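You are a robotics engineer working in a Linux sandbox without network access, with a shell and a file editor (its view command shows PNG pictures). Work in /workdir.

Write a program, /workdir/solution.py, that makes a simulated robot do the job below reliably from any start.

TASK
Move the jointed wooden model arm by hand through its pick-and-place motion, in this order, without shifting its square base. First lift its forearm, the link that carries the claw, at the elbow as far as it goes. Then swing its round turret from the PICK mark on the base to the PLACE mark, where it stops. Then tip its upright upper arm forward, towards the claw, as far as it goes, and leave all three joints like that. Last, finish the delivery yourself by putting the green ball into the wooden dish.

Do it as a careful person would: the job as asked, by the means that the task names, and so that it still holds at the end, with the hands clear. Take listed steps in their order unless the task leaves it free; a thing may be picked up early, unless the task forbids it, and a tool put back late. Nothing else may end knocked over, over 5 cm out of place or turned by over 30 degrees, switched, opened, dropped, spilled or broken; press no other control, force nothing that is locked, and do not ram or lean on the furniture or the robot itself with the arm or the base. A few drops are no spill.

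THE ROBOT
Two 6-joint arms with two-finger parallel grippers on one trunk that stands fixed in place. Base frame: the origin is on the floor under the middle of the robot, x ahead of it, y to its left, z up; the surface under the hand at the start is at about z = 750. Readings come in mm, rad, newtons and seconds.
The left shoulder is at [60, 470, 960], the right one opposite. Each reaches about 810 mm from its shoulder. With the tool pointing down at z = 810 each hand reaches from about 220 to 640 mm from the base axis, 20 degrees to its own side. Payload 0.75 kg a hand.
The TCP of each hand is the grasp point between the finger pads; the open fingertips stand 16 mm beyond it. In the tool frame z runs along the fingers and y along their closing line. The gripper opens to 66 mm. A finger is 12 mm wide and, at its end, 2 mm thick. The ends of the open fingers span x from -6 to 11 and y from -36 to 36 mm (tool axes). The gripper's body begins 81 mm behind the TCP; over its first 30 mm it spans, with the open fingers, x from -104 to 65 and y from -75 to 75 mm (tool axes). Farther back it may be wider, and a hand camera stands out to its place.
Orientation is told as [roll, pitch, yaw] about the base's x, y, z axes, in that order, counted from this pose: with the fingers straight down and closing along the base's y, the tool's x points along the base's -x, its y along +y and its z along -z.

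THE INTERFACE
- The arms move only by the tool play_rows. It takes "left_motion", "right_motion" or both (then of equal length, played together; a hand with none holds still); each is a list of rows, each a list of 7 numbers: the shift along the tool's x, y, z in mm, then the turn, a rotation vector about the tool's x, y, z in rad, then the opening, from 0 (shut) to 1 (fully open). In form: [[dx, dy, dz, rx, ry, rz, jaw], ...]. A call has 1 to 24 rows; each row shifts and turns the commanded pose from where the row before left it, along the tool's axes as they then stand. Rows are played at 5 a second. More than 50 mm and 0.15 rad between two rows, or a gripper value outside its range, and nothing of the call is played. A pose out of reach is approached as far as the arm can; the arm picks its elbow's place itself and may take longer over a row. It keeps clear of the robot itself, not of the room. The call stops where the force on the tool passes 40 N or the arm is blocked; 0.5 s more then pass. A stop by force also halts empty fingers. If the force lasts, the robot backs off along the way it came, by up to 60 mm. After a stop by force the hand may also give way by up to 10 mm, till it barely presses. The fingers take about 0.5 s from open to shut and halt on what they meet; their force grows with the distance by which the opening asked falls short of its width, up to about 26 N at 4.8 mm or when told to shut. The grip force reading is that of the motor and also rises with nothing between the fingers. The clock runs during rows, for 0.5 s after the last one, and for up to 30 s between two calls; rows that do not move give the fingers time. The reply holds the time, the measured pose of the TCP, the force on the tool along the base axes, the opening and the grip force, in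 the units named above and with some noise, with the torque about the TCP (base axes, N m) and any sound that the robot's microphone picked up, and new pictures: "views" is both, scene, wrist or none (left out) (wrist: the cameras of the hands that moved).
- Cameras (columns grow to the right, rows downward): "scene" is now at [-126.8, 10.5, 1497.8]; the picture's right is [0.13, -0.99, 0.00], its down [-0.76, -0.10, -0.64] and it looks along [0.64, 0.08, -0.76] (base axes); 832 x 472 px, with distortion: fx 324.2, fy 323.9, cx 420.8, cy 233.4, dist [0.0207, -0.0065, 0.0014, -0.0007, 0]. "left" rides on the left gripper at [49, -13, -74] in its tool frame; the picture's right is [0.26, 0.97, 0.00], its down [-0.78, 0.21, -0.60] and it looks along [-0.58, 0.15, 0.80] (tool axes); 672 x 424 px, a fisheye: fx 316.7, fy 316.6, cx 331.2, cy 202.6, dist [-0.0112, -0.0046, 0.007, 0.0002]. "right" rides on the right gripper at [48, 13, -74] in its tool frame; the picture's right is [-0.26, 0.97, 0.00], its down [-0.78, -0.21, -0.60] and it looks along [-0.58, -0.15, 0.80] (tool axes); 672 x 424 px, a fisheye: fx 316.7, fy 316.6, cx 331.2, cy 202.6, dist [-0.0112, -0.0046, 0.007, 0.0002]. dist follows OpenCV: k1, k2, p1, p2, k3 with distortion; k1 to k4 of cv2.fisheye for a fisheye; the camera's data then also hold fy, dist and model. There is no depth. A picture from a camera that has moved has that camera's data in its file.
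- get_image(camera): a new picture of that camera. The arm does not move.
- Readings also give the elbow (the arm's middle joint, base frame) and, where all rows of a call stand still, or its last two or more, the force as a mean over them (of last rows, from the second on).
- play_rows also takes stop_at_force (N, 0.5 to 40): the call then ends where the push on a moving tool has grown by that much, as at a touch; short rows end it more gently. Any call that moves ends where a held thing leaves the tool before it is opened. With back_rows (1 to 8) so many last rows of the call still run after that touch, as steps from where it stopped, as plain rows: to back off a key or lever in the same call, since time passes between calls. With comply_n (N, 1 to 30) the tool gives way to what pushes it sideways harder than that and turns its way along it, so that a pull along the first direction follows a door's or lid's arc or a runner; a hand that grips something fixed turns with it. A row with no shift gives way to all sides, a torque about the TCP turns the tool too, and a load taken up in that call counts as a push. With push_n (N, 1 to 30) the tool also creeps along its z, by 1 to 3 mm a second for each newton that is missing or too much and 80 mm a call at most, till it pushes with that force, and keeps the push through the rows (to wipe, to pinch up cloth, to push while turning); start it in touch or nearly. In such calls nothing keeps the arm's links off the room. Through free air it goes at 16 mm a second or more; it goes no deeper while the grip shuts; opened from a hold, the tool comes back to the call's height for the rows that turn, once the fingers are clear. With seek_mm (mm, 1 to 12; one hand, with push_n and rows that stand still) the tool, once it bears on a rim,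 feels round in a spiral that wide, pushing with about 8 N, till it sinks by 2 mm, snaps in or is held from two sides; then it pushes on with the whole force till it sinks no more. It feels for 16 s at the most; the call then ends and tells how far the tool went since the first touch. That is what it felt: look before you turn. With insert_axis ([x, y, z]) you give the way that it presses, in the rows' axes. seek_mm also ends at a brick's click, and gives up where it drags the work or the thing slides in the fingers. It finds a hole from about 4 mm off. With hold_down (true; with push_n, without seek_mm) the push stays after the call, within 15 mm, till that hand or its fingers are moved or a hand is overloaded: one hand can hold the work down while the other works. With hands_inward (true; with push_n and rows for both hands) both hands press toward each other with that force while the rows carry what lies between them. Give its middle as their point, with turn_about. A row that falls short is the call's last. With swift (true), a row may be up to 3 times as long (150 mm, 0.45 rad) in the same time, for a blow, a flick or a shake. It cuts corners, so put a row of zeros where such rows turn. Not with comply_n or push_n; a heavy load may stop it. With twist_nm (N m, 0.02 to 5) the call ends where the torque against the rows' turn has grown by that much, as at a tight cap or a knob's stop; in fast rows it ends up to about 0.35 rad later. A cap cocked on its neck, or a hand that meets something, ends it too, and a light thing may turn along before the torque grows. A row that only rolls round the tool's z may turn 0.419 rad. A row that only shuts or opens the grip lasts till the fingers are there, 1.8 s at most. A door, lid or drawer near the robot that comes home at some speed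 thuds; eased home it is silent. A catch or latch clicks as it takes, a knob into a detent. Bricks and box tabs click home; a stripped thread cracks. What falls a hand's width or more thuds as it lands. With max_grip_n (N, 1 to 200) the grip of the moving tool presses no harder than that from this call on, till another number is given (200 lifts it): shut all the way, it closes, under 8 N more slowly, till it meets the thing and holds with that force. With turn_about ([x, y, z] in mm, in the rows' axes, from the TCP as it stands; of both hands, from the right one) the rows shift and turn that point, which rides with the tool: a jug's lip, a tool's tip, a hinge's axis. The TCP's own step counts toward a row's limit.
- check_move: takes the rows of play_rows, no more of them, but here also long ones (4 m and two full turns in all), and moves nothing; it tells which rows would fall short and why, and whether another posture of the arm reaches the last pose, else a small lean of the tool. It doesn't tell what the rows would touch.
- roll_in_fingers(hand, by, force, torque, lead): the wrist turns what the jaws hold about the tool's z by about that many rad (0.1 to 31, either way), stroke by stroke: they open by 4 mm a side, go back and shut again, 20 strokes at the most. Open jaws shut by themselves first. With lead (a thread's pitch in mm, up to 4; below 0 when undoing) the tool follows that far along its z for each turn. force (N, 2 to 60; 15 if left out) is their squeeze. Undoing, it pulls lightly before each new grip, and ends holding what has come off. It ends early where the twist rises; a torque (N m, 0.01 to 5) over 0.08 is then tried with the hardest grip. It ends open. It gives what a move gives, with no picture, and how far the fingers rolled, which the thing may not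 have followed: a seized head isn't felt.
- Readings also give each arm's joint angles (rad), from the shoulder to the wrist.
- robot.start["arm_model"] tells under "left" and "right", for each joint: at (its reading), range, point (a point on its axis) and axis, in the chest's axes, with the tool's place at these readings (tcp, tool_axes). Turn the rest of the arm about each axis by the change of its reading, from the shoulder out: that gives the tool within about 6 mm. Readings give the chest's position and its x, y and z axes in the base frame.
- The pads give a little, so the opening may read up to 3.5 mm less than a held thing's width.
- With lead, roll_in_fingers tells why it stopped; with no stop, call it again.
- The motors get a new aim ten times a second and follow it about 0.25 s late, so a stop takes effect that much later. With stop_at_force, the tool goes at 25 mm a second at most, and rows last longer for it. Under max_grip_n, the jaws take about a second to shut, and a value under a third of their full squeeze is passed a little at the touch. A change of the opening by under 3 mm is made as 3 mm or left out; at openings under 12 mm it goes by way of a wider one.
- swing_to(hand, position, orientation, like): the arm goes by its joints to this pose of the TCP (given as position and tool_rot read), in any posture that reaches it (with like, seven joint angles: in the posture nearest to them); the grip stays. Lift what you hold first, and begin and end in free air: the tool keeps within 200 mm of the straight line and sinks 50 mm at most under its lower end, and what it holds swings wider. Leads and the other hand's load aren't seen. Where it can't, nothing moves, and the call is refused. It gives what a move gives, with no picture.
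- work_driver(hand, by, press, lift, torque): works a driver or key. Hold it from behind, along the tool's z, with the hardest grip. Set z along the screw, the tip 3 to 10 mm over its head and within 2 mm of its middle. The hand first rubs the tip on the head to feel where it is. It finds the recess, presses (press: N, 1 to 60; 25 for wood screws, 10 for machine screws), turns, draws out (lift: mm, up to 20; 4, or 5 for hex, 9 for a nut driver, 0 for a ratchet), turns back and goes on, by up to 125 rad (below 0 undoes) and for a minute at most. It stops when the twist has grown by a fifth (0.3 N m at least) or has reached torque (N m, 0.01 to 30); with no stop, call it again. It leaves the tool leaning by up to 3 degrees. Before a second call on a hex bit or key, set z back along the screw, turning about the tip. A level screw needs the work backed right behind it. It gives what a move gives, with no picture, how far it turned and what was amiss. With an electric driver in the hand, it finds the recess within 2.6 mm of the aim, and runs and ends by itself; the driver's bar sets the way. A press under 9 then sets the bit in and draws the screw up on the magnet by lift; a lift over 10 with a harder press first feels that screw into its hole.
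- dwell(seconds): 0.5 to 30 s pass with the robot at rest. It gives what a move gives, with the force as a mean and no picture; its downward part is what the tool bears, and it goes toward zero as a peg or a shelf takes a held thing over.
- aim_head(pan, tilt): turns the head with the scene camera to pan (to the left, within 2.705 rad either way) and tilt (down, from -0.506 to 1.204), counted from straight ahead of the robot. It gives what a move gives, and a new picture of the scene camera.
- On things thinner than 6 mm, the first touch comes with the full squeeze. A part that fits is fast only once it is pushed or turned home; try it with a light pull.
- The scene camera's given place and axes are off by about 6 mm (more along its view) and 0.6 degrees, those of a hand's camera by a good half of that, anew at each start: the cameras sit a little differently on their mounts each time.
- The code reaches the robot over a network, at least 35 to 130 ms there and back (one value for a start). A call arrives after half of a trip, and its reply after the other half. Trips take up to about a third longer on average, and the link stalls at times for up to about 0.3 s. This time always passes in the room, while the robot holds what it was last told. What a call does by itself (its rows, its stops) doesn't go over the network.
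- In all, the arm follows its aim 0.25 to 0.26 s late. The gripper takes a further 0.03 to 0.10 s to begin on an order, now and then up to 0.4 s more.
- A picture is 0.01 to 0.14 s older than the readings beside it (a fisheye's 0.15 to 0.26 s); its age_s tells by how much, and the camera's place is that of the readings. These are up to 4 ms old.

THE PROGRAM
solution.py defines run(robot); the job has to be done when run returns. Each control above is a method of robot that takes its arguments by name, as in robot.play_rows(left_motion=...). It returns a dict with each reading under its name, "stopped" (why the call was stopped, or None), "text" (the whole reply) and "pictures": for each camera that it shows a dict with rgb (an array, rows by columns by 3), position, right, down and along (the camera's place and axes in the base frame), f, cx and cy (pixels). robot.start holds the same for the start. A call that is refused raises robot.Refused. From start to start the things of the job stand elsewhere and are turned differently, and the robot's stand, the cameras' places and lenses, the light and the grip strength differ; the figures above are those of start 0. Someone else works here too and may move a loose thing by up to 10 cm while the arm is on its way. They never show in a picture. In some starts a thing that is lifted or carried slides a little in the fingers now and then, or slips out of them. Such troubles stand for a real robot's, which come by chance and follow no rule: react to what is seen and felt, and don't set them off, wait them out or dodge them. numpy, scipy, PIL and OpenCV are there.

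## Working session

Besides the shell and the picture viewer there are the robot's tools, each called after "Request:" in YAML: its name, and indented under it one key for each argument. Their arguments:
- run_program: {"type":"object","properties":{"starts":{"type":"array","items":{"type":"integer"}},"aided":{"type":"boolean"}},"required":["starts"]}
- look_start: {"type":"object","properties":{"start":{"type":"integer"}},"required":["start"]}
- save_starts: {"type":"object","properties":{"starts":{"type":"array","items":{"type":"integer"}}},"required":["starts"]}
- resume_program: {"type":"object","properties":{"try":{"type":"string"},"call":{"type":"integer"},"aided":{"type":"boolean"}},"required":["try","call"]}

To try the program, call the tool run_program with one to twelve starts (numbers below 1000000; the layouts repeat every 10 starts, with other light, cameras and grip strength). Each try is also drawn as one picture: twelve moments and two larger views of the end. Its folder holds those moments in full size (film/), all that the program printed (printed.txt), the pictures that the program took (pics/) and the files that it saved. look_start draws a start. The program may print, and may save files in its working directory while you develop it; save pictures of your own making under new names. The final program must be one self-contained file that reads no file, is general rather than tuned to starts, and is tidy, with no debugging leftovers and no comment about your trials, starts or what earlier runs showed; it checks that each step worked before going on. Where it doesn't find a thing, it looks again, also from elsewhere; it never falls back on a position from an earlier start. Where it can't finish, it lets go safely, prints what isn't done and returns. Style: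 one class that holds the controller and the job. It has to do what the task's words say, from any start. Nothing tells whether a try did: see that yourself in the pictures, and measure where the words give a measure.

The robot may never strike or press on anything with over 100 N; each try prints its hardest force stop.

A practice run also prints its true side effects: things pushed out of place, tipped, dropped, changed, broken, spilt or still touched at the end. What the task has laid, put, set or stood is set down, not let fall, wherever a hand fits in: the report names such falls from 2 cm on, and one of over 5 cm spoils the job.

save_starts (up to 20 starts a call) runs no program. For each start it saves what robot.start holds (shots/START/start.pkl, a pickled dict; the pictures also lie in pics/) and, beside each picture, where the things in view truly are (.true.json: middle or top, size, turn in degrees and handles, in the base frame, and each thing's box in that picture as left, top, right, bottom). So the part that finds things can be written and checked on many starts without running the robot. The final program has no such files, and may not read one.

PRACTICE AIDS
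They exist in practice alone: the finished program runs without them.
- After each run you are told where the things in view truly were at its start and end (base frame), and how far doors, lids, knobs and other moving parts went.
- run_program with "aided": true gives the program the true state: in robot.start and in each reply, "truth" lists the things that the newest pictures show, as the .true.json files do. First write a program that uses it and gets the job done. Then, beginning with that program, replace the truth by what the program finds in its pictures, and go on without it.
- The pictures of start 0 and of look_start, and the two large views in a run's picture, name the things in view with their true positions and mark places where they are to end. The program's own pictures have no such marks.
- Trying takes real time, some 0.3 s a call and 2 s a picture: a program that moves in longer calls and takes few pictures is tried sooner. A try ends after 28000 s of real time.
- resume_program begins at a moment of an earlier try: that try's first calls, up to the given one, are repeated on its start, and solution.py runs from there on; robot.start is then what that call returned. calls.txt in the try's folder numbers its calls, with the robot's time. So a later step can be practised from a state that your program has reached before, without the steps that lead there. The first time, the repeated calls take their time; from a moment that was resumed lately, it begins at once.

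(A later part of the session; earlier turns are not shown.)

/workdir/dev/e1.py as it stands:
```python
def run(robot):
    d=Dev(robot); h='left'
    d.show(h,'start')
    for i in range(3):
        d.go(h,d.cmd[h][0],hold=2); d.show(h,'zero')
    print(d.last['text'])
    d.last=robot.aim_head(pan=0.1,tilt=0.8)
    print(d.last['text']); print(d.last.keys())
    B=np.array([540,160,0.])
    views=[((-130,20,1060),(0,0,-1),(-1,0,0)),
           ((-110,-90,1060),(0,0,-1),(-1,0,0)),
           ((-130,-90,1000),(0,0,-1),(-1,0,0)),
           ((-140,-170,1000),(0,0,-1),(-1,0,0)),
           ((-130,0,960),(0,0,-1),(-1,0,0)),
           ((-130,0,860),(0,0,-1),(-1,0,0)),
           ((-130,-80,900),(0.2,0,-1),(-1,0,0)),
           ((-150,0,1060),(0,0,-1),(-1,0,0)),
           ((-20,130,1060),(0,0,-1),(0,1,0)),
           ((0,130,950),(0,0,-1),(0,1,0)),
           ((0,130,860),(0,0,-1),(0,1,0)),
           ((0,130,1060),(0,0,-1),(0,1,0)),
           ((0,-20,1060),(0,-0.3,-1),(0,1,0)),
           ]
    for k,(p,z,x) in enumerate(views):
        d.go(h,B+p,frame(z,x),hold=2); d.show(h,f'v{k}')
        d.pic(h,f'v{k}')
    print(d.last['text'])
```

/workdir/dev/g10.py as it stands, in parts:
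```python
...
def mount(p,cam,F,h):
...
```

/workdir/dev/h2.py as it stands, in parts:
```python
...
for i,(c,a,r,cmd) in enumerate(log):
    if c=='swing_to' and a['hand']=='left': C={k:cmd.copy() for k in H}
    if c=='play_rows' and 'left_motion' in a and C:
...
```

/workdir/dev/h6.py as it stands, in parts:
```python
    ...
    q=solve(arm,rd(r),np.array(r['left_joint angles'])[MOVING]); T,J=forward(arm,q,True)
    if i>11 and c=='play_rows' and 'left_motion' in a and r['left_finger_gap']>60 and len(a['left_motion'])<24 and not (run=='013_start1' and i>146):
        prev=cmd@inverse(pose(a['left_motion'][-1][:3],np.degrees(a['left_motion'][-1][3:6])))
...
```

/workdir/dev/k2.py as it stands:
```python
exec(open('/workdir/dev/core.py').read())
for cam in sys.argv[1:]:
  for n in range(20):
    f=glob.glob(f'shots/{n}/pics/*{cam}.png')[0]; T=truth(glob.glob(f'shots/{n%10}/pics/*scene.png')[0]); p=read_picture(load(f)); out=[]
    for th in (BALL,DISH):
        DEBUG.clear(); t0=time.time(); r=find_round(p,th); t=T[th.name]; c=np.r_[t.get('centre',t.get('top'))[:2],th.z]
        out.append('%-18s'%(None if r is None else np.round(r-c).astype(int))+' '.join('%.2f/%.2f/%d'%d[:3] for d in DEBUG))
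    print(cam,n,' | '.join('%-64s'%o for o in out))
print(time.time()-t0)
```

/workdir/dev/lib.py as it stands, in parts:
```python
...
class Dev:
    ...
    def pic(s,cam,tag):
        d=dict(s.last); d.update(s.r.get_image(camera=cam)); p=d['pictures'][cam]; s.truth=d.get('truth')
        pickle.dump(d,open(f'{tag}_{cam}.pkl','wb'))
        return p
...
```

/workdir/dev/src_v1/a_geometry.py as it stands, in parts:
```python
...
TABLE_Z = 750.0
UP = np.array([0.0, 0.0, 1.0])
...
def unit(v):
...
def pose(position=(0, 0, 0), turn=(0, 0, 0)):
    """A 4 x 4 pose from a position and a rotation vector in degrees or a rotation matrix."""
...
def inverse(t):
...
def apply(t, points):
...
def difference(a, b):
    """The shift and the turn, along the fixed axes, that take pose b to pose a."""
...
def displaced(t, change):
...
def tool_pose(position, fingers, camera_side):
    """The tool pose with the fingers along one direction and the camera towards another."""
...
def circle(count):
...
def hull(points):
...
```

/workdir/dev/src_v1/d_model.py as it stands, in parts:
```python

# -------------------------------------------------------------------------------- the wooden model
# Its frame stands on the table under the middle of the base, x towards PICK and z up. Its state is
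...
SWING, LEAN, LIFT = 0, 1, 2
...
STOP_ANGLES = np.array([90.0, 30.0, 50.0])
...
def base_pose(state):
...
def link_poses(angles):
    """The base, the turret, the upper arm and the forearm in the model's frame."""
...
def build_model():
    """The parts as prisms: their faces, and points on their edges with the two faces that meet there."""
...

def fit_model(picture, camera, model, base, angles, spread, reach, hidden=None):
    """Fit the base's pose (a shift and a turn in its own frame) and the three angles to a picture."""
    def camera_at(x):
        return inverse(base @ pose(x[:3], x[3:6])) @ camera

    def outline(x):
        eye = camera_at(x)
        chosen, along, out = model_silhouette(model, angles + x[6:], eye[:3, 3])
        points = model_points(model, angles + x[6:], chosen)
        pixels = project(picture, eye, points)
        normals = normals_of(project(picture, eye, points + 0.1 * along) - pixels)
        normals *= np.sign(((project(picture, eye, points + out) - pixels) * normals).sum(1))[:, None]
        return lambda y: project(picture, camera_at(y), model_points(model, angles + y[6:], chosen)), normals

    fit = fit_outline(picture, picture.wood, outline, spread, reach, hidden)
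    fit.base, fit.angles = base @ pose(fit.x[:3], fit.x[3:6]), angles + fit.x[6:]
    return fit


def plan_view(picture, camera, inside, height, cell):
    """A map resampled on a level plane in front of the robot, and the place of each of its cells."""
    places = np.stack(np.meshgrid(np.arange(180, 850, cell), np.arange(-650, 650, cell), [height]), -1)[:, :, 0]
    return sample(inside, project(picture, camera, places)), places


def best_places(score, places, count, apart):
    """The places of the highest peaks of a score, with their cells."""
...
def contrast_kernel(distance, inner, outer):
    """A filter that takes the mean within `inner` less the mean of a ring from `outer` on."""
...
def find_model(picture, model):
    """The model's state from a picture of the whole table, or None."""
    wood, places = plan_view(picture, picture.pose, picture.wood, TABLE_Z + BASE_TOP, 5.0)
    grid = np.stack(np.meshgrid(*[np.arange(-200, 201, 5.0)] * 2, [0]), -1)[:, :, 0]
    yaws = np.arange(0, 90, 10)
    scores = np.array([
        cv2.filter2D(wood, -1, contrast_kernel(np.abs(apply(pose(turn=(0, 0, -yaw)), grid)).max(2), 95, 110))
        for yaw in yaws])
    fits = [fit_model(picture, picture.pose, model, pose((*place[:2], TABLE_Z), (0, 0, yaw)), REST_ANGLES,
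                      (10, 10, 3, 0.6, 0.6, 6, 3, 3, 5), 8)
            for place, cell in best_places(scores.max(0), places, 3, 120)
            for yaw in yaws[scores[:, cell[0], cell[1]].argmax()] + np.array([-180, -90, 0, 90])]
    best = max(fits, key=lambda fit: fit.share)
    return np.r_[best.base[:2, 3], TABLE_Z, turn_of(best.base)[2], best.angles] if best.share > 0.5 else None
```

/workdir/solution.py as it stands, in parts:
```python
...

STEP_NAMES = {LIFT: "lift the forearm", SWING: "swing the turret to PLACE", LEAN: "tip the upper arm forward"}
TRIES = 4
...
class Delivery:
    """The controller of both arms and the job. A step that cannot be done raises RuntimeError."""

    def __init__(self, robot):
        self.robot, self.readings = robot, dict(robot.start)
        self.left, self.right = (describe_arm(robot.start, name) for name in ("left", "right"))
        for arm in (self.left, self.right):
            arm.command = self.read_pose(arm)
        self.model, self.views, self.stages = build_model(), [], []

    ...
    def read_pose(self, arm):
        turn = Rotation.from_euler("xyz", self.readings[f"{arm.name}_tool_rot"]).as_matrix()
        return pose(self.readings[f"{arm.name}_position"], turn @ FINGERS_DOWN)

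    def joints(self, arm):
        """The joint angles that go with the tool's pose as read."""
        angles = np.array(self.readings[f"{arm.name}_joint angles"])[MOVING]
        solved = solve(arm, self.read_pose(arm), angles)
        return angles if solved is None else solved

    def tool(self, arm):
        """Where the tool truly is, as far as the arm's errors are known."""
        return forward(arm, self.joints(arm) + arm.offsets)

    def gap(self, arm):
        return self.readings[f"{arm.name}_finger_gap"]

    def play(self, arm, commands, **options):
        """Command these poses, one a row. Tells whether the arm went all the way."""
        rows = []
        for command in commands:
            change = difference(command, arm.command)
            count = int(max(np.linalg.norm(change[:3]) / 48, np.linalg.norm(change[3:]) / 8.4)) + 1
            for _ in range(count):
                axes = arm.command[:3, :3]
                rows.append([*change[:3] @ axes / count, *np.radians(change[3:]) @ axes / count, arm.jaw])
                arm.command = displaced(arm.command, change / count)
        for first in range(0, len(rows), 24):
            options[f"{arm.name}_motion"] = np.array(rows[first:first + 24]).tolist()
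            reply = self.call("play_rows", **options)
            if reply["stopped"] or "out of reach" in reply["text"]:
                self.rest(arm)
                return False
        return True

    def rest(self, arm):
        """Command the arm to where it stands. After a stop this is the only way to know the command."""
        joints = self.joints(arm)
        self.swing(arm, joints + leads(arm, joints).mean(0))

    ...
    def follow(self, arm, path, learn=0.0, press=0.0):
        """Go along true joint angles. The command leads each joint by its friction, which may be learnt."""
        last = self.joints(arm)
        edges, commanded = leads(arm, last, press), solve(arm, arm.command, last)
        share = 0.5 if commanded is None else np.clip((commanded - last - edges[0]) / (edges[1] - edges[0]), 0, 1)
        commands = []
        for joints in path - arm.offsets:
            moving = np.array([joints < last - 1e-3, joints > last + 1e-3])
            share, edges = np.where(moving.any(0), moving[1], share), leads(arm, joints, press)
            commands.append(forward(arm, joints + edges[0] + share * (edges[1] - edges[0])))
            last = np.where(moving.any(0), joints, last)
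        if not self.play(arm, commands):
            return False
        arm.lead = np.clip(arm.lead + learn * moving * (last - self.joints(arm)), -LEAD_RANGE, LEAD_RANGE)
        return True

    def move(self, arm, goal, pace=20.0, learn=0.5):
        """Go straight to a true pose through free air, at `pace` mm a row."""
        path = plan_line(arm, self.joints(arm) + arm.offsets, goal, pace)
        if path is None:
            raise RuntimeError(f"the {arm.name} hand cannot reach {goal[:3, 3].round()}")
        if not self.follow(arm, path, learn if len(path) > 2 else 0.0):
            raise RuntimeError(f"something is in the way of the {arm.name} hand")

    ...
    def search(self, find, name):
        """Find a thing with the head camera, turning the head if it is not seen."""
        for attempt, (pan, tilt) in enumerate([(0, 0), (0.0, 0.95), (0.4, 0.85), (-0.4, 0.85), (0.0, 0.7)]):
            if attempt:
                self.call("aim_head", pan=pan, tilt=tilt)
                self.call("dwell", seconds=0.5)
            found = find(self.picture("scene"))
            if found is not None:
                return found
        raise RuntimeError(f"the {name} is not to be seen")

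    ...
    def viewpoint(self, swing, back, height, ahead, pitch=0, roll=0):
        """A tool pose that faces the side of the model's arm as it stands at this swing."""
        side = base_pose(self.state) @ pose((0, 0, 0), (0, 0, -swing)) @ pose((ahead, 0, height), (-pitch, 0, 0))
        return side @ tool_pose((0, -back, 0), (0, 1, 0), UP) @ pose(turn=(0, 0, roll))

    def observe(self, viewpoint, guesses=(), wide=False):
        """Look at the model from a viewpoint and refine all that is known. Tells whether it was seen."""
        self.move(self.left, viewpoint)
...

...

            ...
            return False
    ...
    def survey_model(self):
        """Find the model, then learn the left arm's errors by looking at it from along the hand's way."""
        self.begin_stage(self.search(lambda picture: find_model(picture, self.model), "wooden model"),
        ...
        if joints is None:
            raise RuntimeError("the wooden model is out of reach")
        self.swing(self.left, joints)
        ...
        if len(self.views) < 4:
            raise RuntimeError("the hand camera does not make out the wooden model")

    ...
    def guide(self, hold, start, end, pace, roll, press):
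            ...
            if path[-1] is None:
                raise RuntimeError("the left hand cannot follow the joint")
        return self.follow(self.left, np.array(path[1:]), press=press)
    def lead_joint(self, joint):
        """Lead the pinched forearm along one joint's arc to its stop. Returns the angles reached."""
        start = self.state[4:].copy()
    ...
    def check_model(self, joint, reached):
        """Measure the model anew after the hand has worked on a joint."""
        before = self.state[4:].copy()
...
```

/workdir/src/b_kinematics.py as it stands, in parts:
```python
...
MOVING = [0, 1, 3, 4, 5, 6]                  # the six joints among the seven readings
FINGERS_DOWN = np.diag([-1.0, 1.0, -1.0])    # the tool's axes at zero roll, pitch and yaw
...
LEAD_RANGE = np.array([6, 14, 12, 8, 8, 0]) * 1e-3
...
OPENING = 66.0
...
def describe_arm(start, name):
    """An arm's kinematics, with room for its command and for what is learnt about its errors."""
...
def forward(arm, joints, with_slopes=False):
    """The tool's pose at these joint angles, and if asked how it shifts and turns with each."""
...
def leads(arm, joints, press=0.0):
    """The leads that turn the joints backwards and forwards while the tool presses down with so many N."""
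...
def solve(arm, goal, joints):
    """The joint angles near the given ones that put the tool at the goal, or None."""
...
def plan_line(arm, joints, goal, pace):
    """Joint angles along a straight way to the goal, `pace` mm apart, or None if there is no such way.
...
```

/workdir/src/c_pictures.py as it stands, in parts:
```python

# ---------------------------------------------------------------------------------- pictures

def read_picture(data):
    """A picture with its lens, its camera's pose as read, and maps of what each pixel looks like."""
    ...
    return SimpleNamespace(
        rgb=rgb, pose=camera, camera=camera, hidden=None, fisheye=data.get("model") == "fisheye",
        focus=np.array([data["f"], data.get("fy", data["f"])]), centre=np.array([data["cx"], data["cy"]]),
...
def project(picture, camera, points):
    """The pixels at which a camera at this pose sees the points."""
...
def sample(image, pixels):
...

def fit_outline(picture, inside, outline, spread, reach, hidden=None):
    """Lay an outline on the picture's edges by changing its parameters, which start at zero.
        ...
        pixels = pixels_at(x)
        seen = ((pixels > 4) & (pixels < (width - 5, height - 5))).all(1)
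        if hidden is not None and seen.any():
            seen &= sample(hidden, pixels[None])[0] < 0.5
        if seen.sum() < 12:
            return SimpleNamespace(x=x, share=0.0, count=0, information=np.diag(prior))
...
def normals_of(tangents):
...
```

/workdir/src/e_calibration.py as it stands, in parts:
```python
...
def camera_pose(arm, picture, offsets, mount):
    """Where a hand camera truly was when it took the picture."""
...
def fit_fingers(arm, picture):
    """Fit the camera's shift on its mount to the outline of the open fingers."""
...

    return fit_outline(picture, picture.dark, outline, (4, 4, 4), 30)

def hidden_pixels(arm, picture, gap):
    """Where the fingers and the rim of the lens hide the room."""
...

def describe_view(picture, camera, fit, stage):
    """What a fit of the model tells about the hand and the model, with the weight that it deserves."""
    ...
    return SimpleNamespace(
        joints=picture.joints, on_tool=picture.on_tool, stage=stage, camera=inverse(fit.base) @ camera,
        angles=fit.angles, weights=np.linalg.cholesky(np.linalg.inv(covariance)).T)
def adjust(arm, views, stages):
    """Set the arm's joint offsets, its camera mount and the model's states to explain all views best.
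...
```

View /workdir/view/m.png

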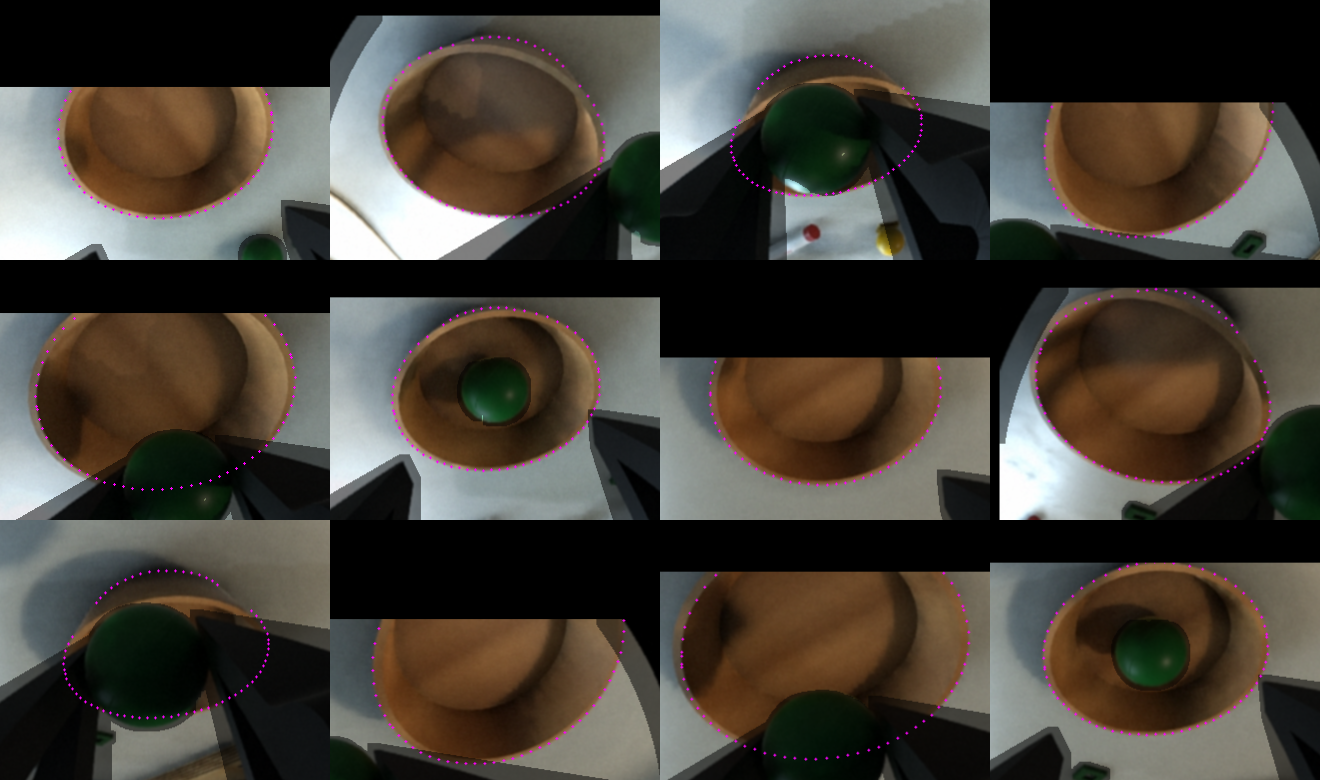

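```bash
cd /workdir && cat > src/f_round.py <<'E'

# ------------------------------------------------------------------------- the ball and the dish
# The ball's place is its middle. The dish's place is the middle of a ball that lies in it.

def round_thing(name, colour, height, profile):
    """A thing that is round about the vertical, from pairs of a radius and a height above its place."""
    points = np.concatenate([np.c_[radius * circle(64), np.full(64, z)] for radius, z in profile])
    return SimpleNamespace(name=name, colour=colour, z=TABLE_Z + height, points=points,
                           radius=points[:, 0].max(), top=points[:, 2].max())


BALL = round_thing("green ball", "green", 16.5, 16.5 * circle(64))
DISH = round_thing("wooden dish", "wood", 20.5, [(40, -20.5), (52, 6.5), (51.5, 8.5)])
BALL_GRIP = np.array([2.0, 0.0, 8.0])   # where the ball is held, in the tool's frame
# Points on the fingers, the camera and the body of the open gripper.
GRIPPER = np.array([(x, y, z) for xs, half, z in (((-6, 11), 36, 16), ((-15, 20), 52, -20), ((-20, 35), 70, -55),
                                                  ((-104, -20, 65), 75, -75), ((-104, -20, 65), 75, -130))
                    for x in xs for y in np.linspace(-half, half, 7)])


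def fit_round(picture, thing, place, hidden):
    """Fit the place and the slant of a round thing to a picture."""
    def pixels_of(x, points):
        return project(picture, picture.camera, apply(pose(place + x[:3], (*x[3:], 0)), points))

    def outline(x):
        points = thing.points[hull(pixels_of(x, thing.points))]
        pixels = pixels_of(x, points)
        return lambda y: pixels_of(y, points), normals_of(np.roll(pixels, -1, 0) - np.roll(pixels, 1, 0))

    spread = (20, 20, 12, 3, 3) if picture.fisheye else (20, 20, 2, 0.5, 0.5)
    width = np.ptp(pixels_of(np.zeros(5), thing.points), axis=0).max()
    fit = fit_outline(picture, getattr(picture, thing.colour), outline, spread, width / 4, hidden)
    fit.place = place + fit.x[:3]
    return fit


def find_round(picture, thing):
    """The place of the patch that has the thing's colour, size and outline, or None."""
    colour, places = plan_view(picture, getattr(picture, thing.colour), thing.z, 3.0)
    distance = np.hypot(*np.meshgrid(*[np.arange(-120, 121, 3.0)] * 2))
    score = cv2.filter2D(colour, -1, contrast_kernel(distance, thing.radius, thing.radius + 20))
    hidden = picture.hidden
    if thing is DISH:   # the ball may stand before its rim
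        hidden = np.maximum(hidden, cv2.dilate(np.float32(picture.green > 0.6), np.ones((7, 7), np.uint8)))
    best, found = 0.38, None
    for place, cell in best_places(score, places, 4, 2 * thing.radius):
        fit = fit_round(picture, thing, place, hidden)
        DEBUG.append((score[cell], fit.share, fit.count, *fit.place))
        if score[cell] * fit.share > best and fit.count >= 16 and abs(fit.place[2] - thing.z) < 25:
            best, found = score[cell] * fit.share, fit.place
    return found


def clearance(points, model, state, dish=None):
    """About how far the points keep from the table, the wooden model and, if given, the dish."""
    distances = [points[:, 2] - TABLE_Z + 8]
    for link, normals, limits in model.solids:
        frame = base_pose(state) @ link_poses(state[4:])[link]
        distances.append((apply(inverse(frame), points) @ normals.T - limits).max(1) - (10 if link else 0))
    if dish is not None:
        beside = np.linalg.norm(points[:, :2] - dish[:2], axis=1) - DISH.radius
        distances.append(np.maximum(beside, points[:, 2] - DISH.z - DISH.top))
    return np.min(distances)
DEBUG=[]
E
python3 - <<'E'
p='/workdir/src/c_pictures.py'; s=open(p).read()
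s=s.replace("rgb=rgb, pose=camera, camera=camera, hidden=None, fisheye=data.get(\"model\") == \"fisheye\",","rgb=rgb, camera=camera, hidden=np.zeros_like(brightness), fisheye=data.get(\"model\") == \"fisheye\",")
s=s.replace("spread, reach, hidden=None):","spread, reach, hidden):")
s=s.replace('''        seen = ((pixels > 4) & (pixels < (width - 5, height - 5))).all(1)
        if hidden is not None and seen.any():
            seen &= sample(hidden, pixels[None])[0] < 0.5
''','''        seen = ((pixels > 4) & (pixels < (width - 5, height - 5))).all(1)
        if seen.any():
            seen &= sample(hidden, pixels[None])[0] < 0.5
''')
open(p,'w').write(s)
p='/workdir/src/d_model.py'; s=open(p).read()
s=s.replace("def fit_model(picture, camera, model, base, angles, spread, reach, hidden=None):","def fit_model(picture, model, base, angles, spread, reach):")
s=s.replace("return inverse(base @ pose(x[:3], x[3:6])) @ camera","return inverse(base @ pose(x[:3], x[3:6])) @ picture.camera")
s=s.replace("outline, spread, reach, hidden)","outline, spread, reach, picture.hidden)")
s=s.replace("def plan_view(picture, camera, inside, height, cell):","def plan_view(picture, inside, height, cell):")
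s=s.replace("project(picture, camera, places)","project(picture, picture.camera, places)")
s=s.replace("plan_view(picture, picture.pose, picture.wood","plan_view(picture, picture.wood")
s=s.replace("fit_model(picture, picture.pose, model,","fit_model(picture, model,")
open(p,'w').write(s)
p='/workdir/src/e_calibration.py'; s=open(p).read()
s=s.replace("outline, (4, 4, 4), 30)","outline, (4, 4, 4), 30, np.zeros_like(picture.dark))")
s=s.replace("def describe_view(picture, camera, fit, stage):","def describe_view(picture, fit, stage):")
s=s.replace("camera=inverse(fit.base) @ camera,","camera=inverse(fit.base) @ picture.camera,")
open(p,'w').write(s)
E
cat > src/g_job.py <<'E'

# ------------------------------------------------------------------------------------ the job

JOINT_STEPS = {LIFT: "lift the forearm", SWING: "swing the turret to PLACE", LEAN: "tip the upper arm forward"}
BALL_STEP = "put the green ball into the dish"
# How each joint is led: the grip in N, then its strokes. A stroke has the degrees beyond their stops
# to which the joints are aimed, the degrees a row, the wrist's lifting roll and the N of downward press.
# The turret turns lightly, so a light grip that lets the forearm settle between the pads will do.
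GRIPS = {LIFT: 200, SWING: 2, LEAN: 200}
STROKES = {LIFT: [({LIFT: 1.2}, 1.5, 3.8, 0.5)],
           SWING: [({SWING: 1.8}, 2.0, 0.0, 0.0)],
           LEAN: [({LEAN: 0.8}, 1.0, 0.0, 2.0), ({LIFT: 1.0}, 0.5, 3.3, 1.0)]}
STOP_TOLERANCE = 1.5
FOREARM_GRIP = np.array([88.0, 6.0, 0.0])    # where the forearm is pinched, in its own frame
SIDEWAYS_POSTURE = np.array([1.0, 0.5, 1.8, 1.2, -1.0, 2.2])
PARKING = {"left": (300, 420, 1100), "right": (230, -330, 1080)}
CARRY_HEIGHT = 42.0                          # just clears the rim of the dish


class Delivery:
    """The controller of both arms and the job. A step that cannot be done raises RuntimeError."""

    def __init__(self, robot):
        self.robot, self.readings = robot, dict(robot.start)
        self.left, self.right = (describe_arm(robot.start, name) for name in ("left", "right"))
        for arm in (self.left, self.right):
            arm.command = self.read_pose(arm)
        self.model, self.views, self.stages = build_model(), [], []
        self.ball = self.dish = None

    # ---- reading and moving

    def call(self, control, **arguments):
        try:
            reply = getattr(self.robot, control)(**arguments)
        except self.robot.Refused as refusal:
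            raise RuntimeError(f"{control} was refused: {refusal}") from refusal
        self.readings.update(reply)
        return reply

    def read_pose(self, arm):
        turn = Rotation.from_euler("xyz", self.readings[f"{arm.name}_tool_rot"]).as_matrix()
        return pose(self.readings[f"{arm.name}_position"], turn @ FINGERS_DOWN)

    def joints(self, arm):
        """The joint angles that go with the tool's pose as read."""
        angles = np.array(self.readings[f"{arm.name}_joint angles"])[MOVING]
        solved = solve(arm, self.read_pose(arm), angles)
        return angles if solved is None else solved

    def tool(self, arm):
        """Where the tool truly is, as far as the arm's errors are known."""
        return forward(arm, self.joints(arm) + arm.offsets)

    def gap(self, arm):
        return self.readings[f"{arm.name}_finger_gap"]

    def play(self, arm, commands, **options):
        """Command these poses, one a row."""
        rows = []
        for command in commands:
            change = difference(command, arm.command)
            count = int(max(np.linalg.norm(change[:3]) / 48, np.linalg.norm(change[3:]) / 8.4)) + 1
            for _ in range(count):
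                axes = arm.command[:3, :3]
                rows.append([*change[:3] @ axes / count, *np.radians(change[3:]) @ axes / count, arm.jaw])
                arm.command = displaced(arm.command, change / count)
        for first in range(0, len(rows), 24):
            options[f"{arm.name}_motion"] = np.array(rows[first:first + 24]).tolist()
            reply = self.call("play_rows", **options)
            if reply["stopped"] or "out of reach" in reply["text"]:
                self.rest(arm)
                raise RuntimeError(f"the {arm.name} hand was stopped: {reply['stopped'] or 'out of reach'}")

    def rest(self, arm):
        """Command the arm to where it stands. After a stop this is the only way to know the command."""
        joints = self.joints(arm)
        self.swing(arm, joints + leads(arm, joints).mean(0))

    def swing(self, arm, joints):
        arm.command = forward(arm, joints)
        with warnings.catch_warnings():
            warnings.simplefilter("ignore")   # roll and yaw are one and the same for a level tool
            orientation = Rotation.from_matrix(arm.command[:3, :3] @ FINGERS_DOWN).as_euler("xyz")
        self.call("swing_to", hand=arm.name, position=arm.command[:3, 3].tolist(),
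                  orientation=orientation.tolist(), like=np.insert(joints, 2, 0).tolist())

    def set_gap(self, arm, gap, force=200):
        arm.jaw = gap / OPENING
        self.play(arm, [arm.command] * 2, max_grip_n=force)

    def follow(self, arm, path, learn=0.0, press=0.0):
        """Go along true joint angles. The command leads each joint by its friction, which may be learnt."""
        last = self.joints(arm)
        edges, commanded = leads(arm, last, press), solve(arm, arm.command, last)
        share = 0.5 if commanded is None else np.clip((commanded - last - edges[0]) / (edges[1] - edges[0]), 0, 1)
        commands = []
        for joints in np.array(path) - arm.offsets:
            moving = np.array([joints < last - 1e-3, joints > last + 1e-3])
            share, edges = np.where(moving.any(0), moving[1], share), leads(arm, joints, press)
            commands.append(forward(arm, joints + edges[0] + share * (edges[1] - edges[0])))
            last = np.where(moving.any(0), joints, last)
        self.play(arm, commands)
        arm.lead = np.clip(arm.lead + learn * moving * (last - self.joints(arm)), -LEAD_RANGE, LEAD_RANGE)

    def move(self, arm, goal, pace=20.0, learn=0.5):
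        """Go straight to a true pose through free air, at `pace` mm a row."""
        path = plan_line(arm, self.joints(arm) + arm.offsets, goal, pace)
        if path is None:
            raise RuntimeError(f"the {arm.name} hand cannot reach {goal[:3, 3].round()}")
        self.follow(arm, path, learn if len(path) > 2 else 0.0)

    def distance(self, arm, goal):
        return np.linalg.norm(self.tool(arm)[:3, 3] - goal[:3, 3])

    def park(self, arm):
        """Draw a hand in and to its side, fingers down."""
        inward = self.tool(arm)
        inward[0, 3] = min(inward[0, 3], PARKING[arm.name][0])
        self.move(arm, inward, pace=30)
        self.move(arm, pose(PARKING[arm.name], FINGERS_DOWN), pace=30)
        self.rest(arm)

    # ---- looking

    def picture(self, camera):
        return read_picture(self.call("get_image", camera=camera)["pictures"][camera])

    def hand_picture(self, arm):
        """A picture from a hand camera. The first that shows the open fingers well tells how the camera sits."""
        self.call("dwell", seconds=0.7)   # the picture is older than the readings
        picture = self.picture(arm.name)
        picture.joints, picture.on_tool = self.joints(arm), inverse(self.read_pose(arm)) @ picture.camera
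        if not arm.mount_guess.any() and self.gap(arm) > OPENING - 1:
            fit = fit_fingers(arm, picture)
            if fit.share > 0.6:
                arm.mount_guess[:3], arm.mount[:3], arm.mount_spread[:3] = fit.x, fit.x, (2.0, 0.7, 0.7)
        picture.camera = camera_pose(arm, picture, arm.offsets, arm.mount)
        picture.hidden = hidden_pixels(arm, picture, self.gap(arm))
        return picture

    def search(self, find, name):
        """Find a thing with the head camera, turning the head if it is not seen."""
        for aim in [None, (0.0, 0.95), (0.4, 0.85), (-0.4, 0.85), (0.0, 0.75)]:
            if aim:
                self.call("aim_head", pan=aim[0], tilt=aim[1])
                self.call("dwell", seconds=0.5)
            found = find(self.picture("scene"))
            if found is not None:
                return found
        raise RuntimeError(f"the {name} is not to be seen")

    # ---- the wooden model

    @property
    def state(self):
        return self.stages[-1].state

    def begin_stage(self, change, spread):
        state = change + (self.state if self.stages else 0)
        self.stages.append(SimpleNamespace(state=state, change=change, spread=np.array(spread, float)))

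    def viewpoint(self, swing, back, height, ahead, pitch=0, roll=0):
        """A tool pose that faces the side of the model's arm as it stands at this swing."""
        side = base_pose(self.state) @ pose((0, 0, 0), (0, 0, -swing)) @ pose((ahead, 0, height), (-pitch, 0, 0))
        return side @ tool_pose((0, -back, 0), (0, 1, 0), UP) @ pose(turn=(0, 0, roll))

    def observe(self, viewpoint, guesses=(), wide=False):
        """Look at the model from a viewpoint and refine all that is known. Tells whether it was seen."""
        self.move(self.left, viewpoint)
        picture = self.hand_picture(self.left)
        base, angles, camera = base_pose(self.state), self.state[4:], picture.camera

        def best_of(starts, spread):
            return max((fit_model(picture, self.model, *start[:2], spread, start[2]) for start in starts),
                       key=lambda fit: fit.count)

        fit = best_of([(base, a, reach) for a in (angles, *guesses) for reach in (8, 18, 30)],
                      (8, 8, 8, 2, 2, 2, 4, 4, 4))
        if wide or fit.share < 0.6:
            turns = [camera @ pose(turn=(a, b, 0)) @ inverse(camera) for a in (-5, 0, 5) for b in (-5, 0, 5)]
            fit = best_of([(fit.base, fit.angles, 8)] + [(turn @ base, a, 18) for turn in turns
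                                                         for a in (angles, *guesses)], (15, 15, 15, 3, 3, 3, 4, 4, 4))
        fit = best_of([(fit.base, fit.angles, 5)], (15, 15, 15, 4, 4, 4, 10, 10, 10))   # forget the guess
        if fit.share < 0.55 or fit.count < 50:
            return False
        self.views.append(describe_view(picture, fit, len(self.stages) - 1))
        adjust(self.left, self.views, self.stages)
        return True

    def survey_model(self):
        """Find the model, then learn the left arm's errors by looking at it from along the hand's way."""
        self.begin_stage(self.search(lambda picture: find_model(picture, self.model), "wooden model"),
                         (15, 15, 3, 2, 3, 3, 4))
        joints = solve(self.left, self.viewpoint(0, 130, 230, 20, pitch=15), SIDEWAYS_POSTURE)
        if joints is None:
            raise RuntimeError("the wooden model is out of reach")
        self.swing(self.left, joints)
        tour = [(0, 130, 190, 20, 15), (0, 80, 200, 40), (0, 80, 200, 60, 0, 90), (45, 90, 200, 30, 0, 60),
                (90, 90, 200, 20), (90, 130, 220, 0, 10), (45, 110, 200, 0, 10)]
        for place in tour:
            self.observe(self.viewpoint(*place), wide=len(self.views) < 2)
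        if len(self.views) < 4:
            raise RuntimeError("the hand camera does not make out the wooden model")

    def grip_pose(self, angles, back=0.0, up=0.0, roll=0.0):
        """The tool pose that pinches the forearm, drawn back, raised or rolled the way it lifts."""
        hand = tool_pose(FOREARM_GRIP - (0, back, 0), (0, 1, 0), np.array([-1.0, 0, 0])) @ pose(turn=(0, 0, -roll))
        return pose((0, 0, up)) @ base_pose(self.state) @ link_poses(angles)[3] @ hand

    def pinch_forearm(self, force):
        """Take the forearm by its edges. Coming from above leaves the arm soft in the vertical."""
        angles = self.state[4:]
        goal = self.grip_pose(angles, up=-0.3)
        self.move(self.left, self.grip_pose(angles, back=110, up=6))
        for _ in range(3):
            self.move(self.left, self.grip_pose(angles, back=35, up=4), pace=15)
            self.move(self.left, goal, pace=8, learn=0.8)
            if self.distance(self.left, goal) < 2.2:
                break
        self.set_gap(self.left, 30)
        self.set_gap(self.left, 0, force)
        return 10 < self.gap(self.left) < 22

    def lead_joint(self, joint):
        """Lead the pinched forearm along one joint's arc to its stop."""
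        arm, angles = self.left, self.state[4:]
        hold = inverse(self.grip_pose(angles)) @ self.tool(arm)
        hold[1, 3] = 0   # the pinch has drawn the forearm to the middle between the fingers
        for overruns, pace, roll, press in STROKES[joint]:
            end = np.array([STOP_ANGLES[j] + overruns[j] if j in overruns else a for j, a in enumerate(angles)])
            path = [self.joints(arm) + arm.offsets]
            for between in np.linspace(angles, end, int(np.abs(end - angles).max() / pace) + 2):
                path.append(solve(arm, self.grip_pose(between, roll=roll) @ hold, path[-1]))
                if path[-1] is None:
                    raise RuntimeError("the left hand cannot follow the joint")
            self.follow(arm, path[1:], press=press)
            angles = end

    def release_forearm(self):
        """Take the load off the hand, open it and draw it back."""
        joints = self.joints(self.left)
        self.play(self.left, [forward(self.left, joints + leads(self.left, joints).mean(0))])
        self.set_gap(self.left, OPENING)
        self.move(self.left, self.tool(self.left) @ pose((0, 0, -110)), pace=15)

    def check_model(self, joint, expected):
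        """Measure the model anew after the hand has worked on a joint."""
        before = self.state[4:]
        spread = np.where(np.arange(3) == joint, 15, 4)
        self.begin_stage(np.r_[np.zeros(4), expected - before], (1.5, 1.5, 0.3, 0.7, *spread))
        guesses = np.linspace(before, expected, int(np.abs(expected - before).max() / 7) + 2)[:-1]
        seen = 0
        for place in [(120, 215, 30), (130, 200, 30, 35), (100, 200, 50, 15, 30), (140, 230, 0, 20, -20)]:
            seen += self.observe(self.viewpoint(expected[SWING], *place), guesses)
            if seen == 2:
                return
        raise RuntimeError("the hand camera does not make out the wooden model")

    def joints_to_do(self):
        """The joints, in the task's order, that have not been seen at their stops."""
        return [joint for joint in JOINT_STEPS
                if not self.stages or self.state[4 + joint] < STOP_ANGLES[joint] - STOP_TOLERANCE]

    def work_model(self):
        """Bring the first joint that is not at its stop there, till none is left."""
        self.survey_model()
        for _ in range(9):
            if not self.joints_to_do():
                return
            joint, expected = self.joints_to_do()[0], self.state[4:].copy()
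            if self.pinch_forearm(GRIPS[joint]):
                self.lead_joint(joint)
                expected[joint] = STOP_ANGLES[joint]
            self.release_forearm()
            self.check_model(joint, expected)
        if self.joints_to_do():
            raise RuntimeError("a joint does not stay at its stop")

    # ---- the ball

    def ball_pose(self, place, avoid=None):
        """The most upright tool pose within reach that holds the ball at a place and keeps clear of things."""
        shoulder, options = self.right.points[1], []
        for turn in (0, -20, 20, -40, 40, -60, 60):
            outwards = apply(pose(turn=(0, 0, turn)), unit((place - shoulder) * (1, 1, 0)))
            for slant in range(22, 60, 3):
                fingers = np.sin(np.radians(slant)) * outwards - np.cos(np.radians(slant)) * UP
                hand = tool_pose(place, fingers, -outwards) @ pose(-BALL_GRIP)
                points = apply(hand, np.r_[GRIPPER, GRIPPER - (0, 0, 35), GRIPPER - (0, 0, 70)])
                lacking = max(0, 8 - clearance(points, self.model, self.state, avoid))
                too_far = max(0, np.linalg.norm(apply(hand, (0, 0, -200)) - shoulder) - 572)
                options.append((slant + abs(turn) / 2 + 4 * lacking + 20 * too_far, hand))
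        return min(options, key=lambda option: option[0])[1]

    def stand_by(self, place):
        """Bring the right hand low and close in, facing a place, so that it reaches out under things."""
        shoulder = self.right.points[1] * (1, 1, 0)
        self.move(self.right, self.ball_pose(shoulder + 270 * unit(place * (1, 1, 0) - shoulder) + 870 * UP))

    def close_in(self, thing, place, pose_for, within, pace):
        """Go to a pose that goes with a thing's place, and look, till the thing is seen at that place."""
        for _ in range(5):
            self.move(self.right, pose_for(place), pace)
            found = find_round(self.hand_picture(self.right), thing)
            if found is not None and np.linalg.norm(found - place) < within:
                return found
            place = self.look_again(thing, place, pace) if found is None else found
        raise RuntimeError(f"the hand camera does not make out the {thing.name}")

    def look_again(self, thing, place, pace):
        """Find a thing that is not where it was: with the head camera, and from farther back."""
        found = find_round(self.picture("scene"), thing)
        if found is None:
            self.move(self.right, pose(90 * unit((self.right.points[1] - place) * (1, 1, 0))) @ self.tool(self.right), pace)
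            found = find_round(self.hand_picture(self.right), thing)
        return self.search(lambda picture: find_round(picture, thing), thing.name) if found is None else found

    def holds_ball(self):
        return self.right.jaw == 0 and abs(self.gap(self.right) - 2 * BALL.radius + 2) < 7

    def pick_ball(self):
        arm = self.right

        def drawn_back(by):
            return lambda place: self.ball_pose(place, avoid=self.dish) @ pose((0, 0, -by))

        for _ in range(3):
            self.ball = self.close_in(BALL, self.ball, drawn_back(70), within=25, pace=20)
            self.set_gap(arm, 54)
            for back, within in ((28, 12), (0, 5)):
                self.move(arm, drawn_back(back)(self.ball), pace=8)
                found = find_round(self.hand_picture(arm), BALL)
                if found is None or np.linalg.norm(found - self.ball) > within:
                    break
                self.ball = found
            else:
                if self.distance(arm, drawn_back(0)(self.ball)) < 5:
                    self.set_gap(arm, 0)
                    if self.holds_ball():
                        return
            self.withdraw()
        raise RuntimeError("the fingers do not get hold of the ball")

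    def carry_to(self, place):
        """The tool pose that holds the ball over a place, as high above the table as it is carried."""
        return self.ball_pose(np.r_[place[:2], self.ball[2] + CARRY_HEIGHT])

    def place_ball(self):
        self.move(self.right, pose((0, 0, CARRY_HEIGHT)) @ self.tool(self.right), pace=7)
        self.dish = self.close_in(DISH, self.dish, self.carry_to, within=12, pace=9)
        if not self.holds_ball():
            raise RuntimeError("the ball has slipped out of the fingers")
        self.move(self.right, self.ball_pose(self.dish + UP), pace=6)
        self.withdraw()

    def withdraw(self):
        """Open the right hand a little, draw it back along its fingers and open it fully."""
        self.set_gap(self.right, max(46, self.gap(self.right)))
        self.move(self.right, self.tool(self.right) @ pose((0, 0, -70)), pace=10)
        self.set_gap(self.right, OPENING)

    def put_back(self):
        """If the right hand is shut, set down what it holds where it was taken from, and open it."""
        if self.holds_ball():
            self.move(self.right, self.carry_to(self.ball), pace=9)
            self.move(self.right, self.ball_pose(self.ball + UP, avoid=self.dish), pace=6)
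            self.withdraw()
        elif self.right.jaw < 1:
            self.set_gap(self.right, OPENING)

    def ball_in_dish(self):
        return np.linalg.norm((self.ball - self.dish)[:2]) < DISH.radius - BALL.radius

    def deliver_ball(self):
        """Put the ball into the dish, and begin anew where it is not seen there afterwards."""
        trouble = None
        for attempt in range(6):
            self.ball, self.dish = (self.search(lambda picture: find_round(picture, thing), thing.name)
                                    for thing in (BALL, DISH))
            if self.ball_in_dish():
                return
            if attempt == 5:
                raise RuntimeError(trouble or "the ball does not stay in the dish")
            self.stand_by(self.ball)
            try:
                self.pick_ball()
                self.place_ball()
            except RuntimeError as error:
                trouble = error
                self.put_back()
            self.move(self.right, pose((0, 0, max(0, 850 - self.tool(self.right)[2, 3]))) @ self.tool(self.right))
            self.stand_by(self.tool(self.right)[:3, 3])
            self.park(self.right)

    # ---- the whole job

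    def run(self):
        try:
            for arm in (self.left, self.right):
                self.park(arm)
                self.hand_picture(arm)
            self.work_model()
            self.deliver_ball()
            print("Done: the three joints stand at their stops and the ball lies in the dish.")
        except RuntimeError as error:
            self.let_go()
            print(f"Not done: {', '.join([JOINT_STEPS[j] for j in self.joints_to_do()] + [BALL_STEP])} ({error}).")

    def let_go(self):
        try:
            if self.left.jaw < 1:
                self.release_forearm()
            self.put_back()
        except RuntimeError as error:
            print(f"A hand could not be freed: {error}.")
E
cat > dev/harness.py <<'E'

# ---- development harness
import pickle, time
np.set_printoptions(precision=1, suppress=True, linewidth=200)
def tr2(l):
    T={t['name']:t for t in l.get('truth') or []}
    if not T: return ''
    g=lambda n,k:T[n].get(k) if n in T else None
    up=g('wooden upper arm','now')
    pv=g('wooden turret','pivot') or [0,0,777]
    return '<%s %s %s|%d,%d%s %s%s>'%(g('wooden turret','now'),None if up is None else round(30-up,1),g('wooden forearm','now'),pv[0],pv[1],'' if pv[2]==777 else ',z%d'%pv[2],g('wooden arm','yaw'),' TILT' if g('wooden arm','tilt') else '')
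_fr=find_round
def find_round(p,th):
    DEBUG.clear(); r=_fr(p,th); print('  ',getattr(p,'n',''),th.name[:1],'hand' if p.fisheye else 'head',r,' '.join('%.2f/%.2f/%d'%d[:3] for d in DEBUG[:2])); return r
class Dev(Delivery):
    n=0; BALL_ONLY=False
    def call(s,c,**a):
        r=super().call(c,**a)
        s.__dict__.setdefault('log',[]).append((c,a,{k:v for k,v in r.items() if k!='pictures'},s.left.command.copy(),s.right.command.copy()))
        if r.get('stopped'): print('STOPPED',c,r['stopped'],r['time'])
        if 'out of reach' in r.get('text',''): print('SHORT',[l for l in r['text'].split('\n') if 'out of reach' in l])
        if r.get('sound'): print('SOUND',r['sound'])
        return r
    def picture(s,c):
        p=super().picture(c); s.n+=1; p.n=s.n
        if c=='scene': pickle.dump(dict(data=s.readings['pictures'][c],truth=s.readings.get('truth')),open(f'p{s.n:02d}.pkl','wb'))
        return p
    def hand_picture(s,arm):
        p=super().hand_picture(arm)
        pickle.dump(dict(data=s.readings['pictures'][arm.name],joints=p.joints,on_tool=p.on_tool,camera=p.camera,arm=arm,gap=s.gap(arm),truth=s.readings.get('truth'),state=s.state if s.stages else None),open(f'p{s.n:02d}.pkl','wb'))
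        return p
    def observe(s,*a,**k):
        r=super().observe(*a,**k)
        r or print('NOT SEEN',s.n); return r
    def check_model(s,j,e):
        super().check_model(j,e); print('joint',j,s.state,tr2(s.readings),'t',s.readings['time'])
    def pinch_forearm(s,*a):
        r=super().pinch_forearm(*a); print('pinch',r,difference(s.tool(s.left),s.grip_pose(s.state[4:]))[:3],s.gap(s.left),end=' '); return r
    def survey_model(s):
        super().survey_model(); print('survey',s.state,np.degrees(s.left.offsets),s.left.mount[:3],s.left.mount_guess[:3],s.right.mount_guess[:3])
    def pick_ball(s):
        try: super().pick_ball()
        except RuntimeError as e: print('PICK FAILED',e); raise
    def place_ball(s):
        try: super().place_ball()
        except RuntimeError as e: print('PLACE FAILED',e); raise
    def run(s):
        try: super().run()
        finally: pickle.dump((s.left,s.log),open('log.pkl','wb'))
E
sh dev/b.sh "def run(robot): Dev(robot).run()"
sed -i 's/r=find_round(p,th); t=T/r=find_round(p,th); DEBUG[2:]=[]; t=T/; s/%-64s/%-48s/' dev/k2.py; python3 dev/k2.py scene
```

```text
scene 0 [ 1 -2  0]        0.87/1.00/96 0.17/0.37/35      | [-1 -1  0]        0.89/0.76/52 0.49/0.32/22     
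scene 1 [-7  6  0]        0.89/0.93/89 0.11/0.11/10      | [-7  4  0]        0.94/0.81/55 0.50/0.29/20     
scene 2 [-9  1  0]        0.82/0.81/76 0.22/0.37/34      | [-11   3   0]     0.65/0.68/46 0.60/0.43/29     
scene 3 [23  3  0]        0.96/0.93/89 0.38/0.30/28      | [20  2  0]        0.94/0.75/51 0.56/0.19/13     
scene 4 [15  5  0]        0.89/0.82/77 0.33/0.24/22      | [10  5  0]        0.96/0.80/52 0.50/0.28/19     
scene 5 [10 -5  0]        0.79/1.00/94 0.21/0.37/35      | [ 6 -6  0]        0.94/0.84/57 0.60/0.29/20     
scene 6 [13 -1  0]        0.92/0.82/75 0.34/0.43/40      | [14 -4  0]        0.92/0.59/40 0.45/0.22/15     
scene 7 [3 0 0]           0.91/1.00/92 0.18/0.36/33      | [0 3 0]           0.95/0.81/55 0.51/0.34/23     
scene 8 [ 0 -1  0]        0.82/0.86/81 0.31/0.39/36      | [-2  1  0]        0.92/0.62/42 0.64/0.21/14     
scene 9 [ 2 -2  0]        0.72/0.62/58 0.42/0.39/36      | [-1  1  0]        0.92/0.57/39 0.59/0.21/14     
scene 10 [-3  4  0]        0.91/0.94/90 0.28/0.30/28      | [-2  2  0]        0.96/0.91/62 0.56/0.24/12     
scene 11 [-12   9   0]     0.87/0.84/81 0.35/0.41/39      | [-12   4   0]     0.92/0.54/37 0.54/0.31/21     
scene 12 [-19   8   0]     0.81/0.73/69 0.35/0.26/24      | [-20  10   0]     0.91/0.75/51 0.59/0.18/12     
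scene 13 [-21   9   0]     0.87/0.86/81 0.15/0.37/35      | [-14  15   0]     0.91/0.57/39 0.47/0.31/21     
scene 14 [4 9 0]           0.92/1.00/94 0.20/0.45/41      | [3 9 0]           0.96/0.86/54 0.50/0.34/23     
scene 15 [1 5 0]           0.89/0.82/77 0.35/0.36/33      | [0 4 0]           0.91/0.66/45 0.48/0.26/18     
scene 16 [-3  0  0]        0.84/0.77/71 0.50/0.41/43      | [-6  0  0]        0.92/0.60/41 0.61/0.38/26     
scene 17 [-6 -2  0]        0.86/0.84/77 0.24/0.32/29      | [-7  1  0]        0.93/0.65/44 0.49/0.29/20     
scene 18 [-8 19  0]        0.81/0.95/87 0.08/0.00/0       | [-7 21  0]        0.92/0.66/45 0.77/0.41/28     
scene 19 [-11 -11   0]     0.94/0.88/83 0.14/0.20/18      | [-14  -8   0]     0.96/0.85/58 0.50/0.26/18     
0.0459597110748291
```

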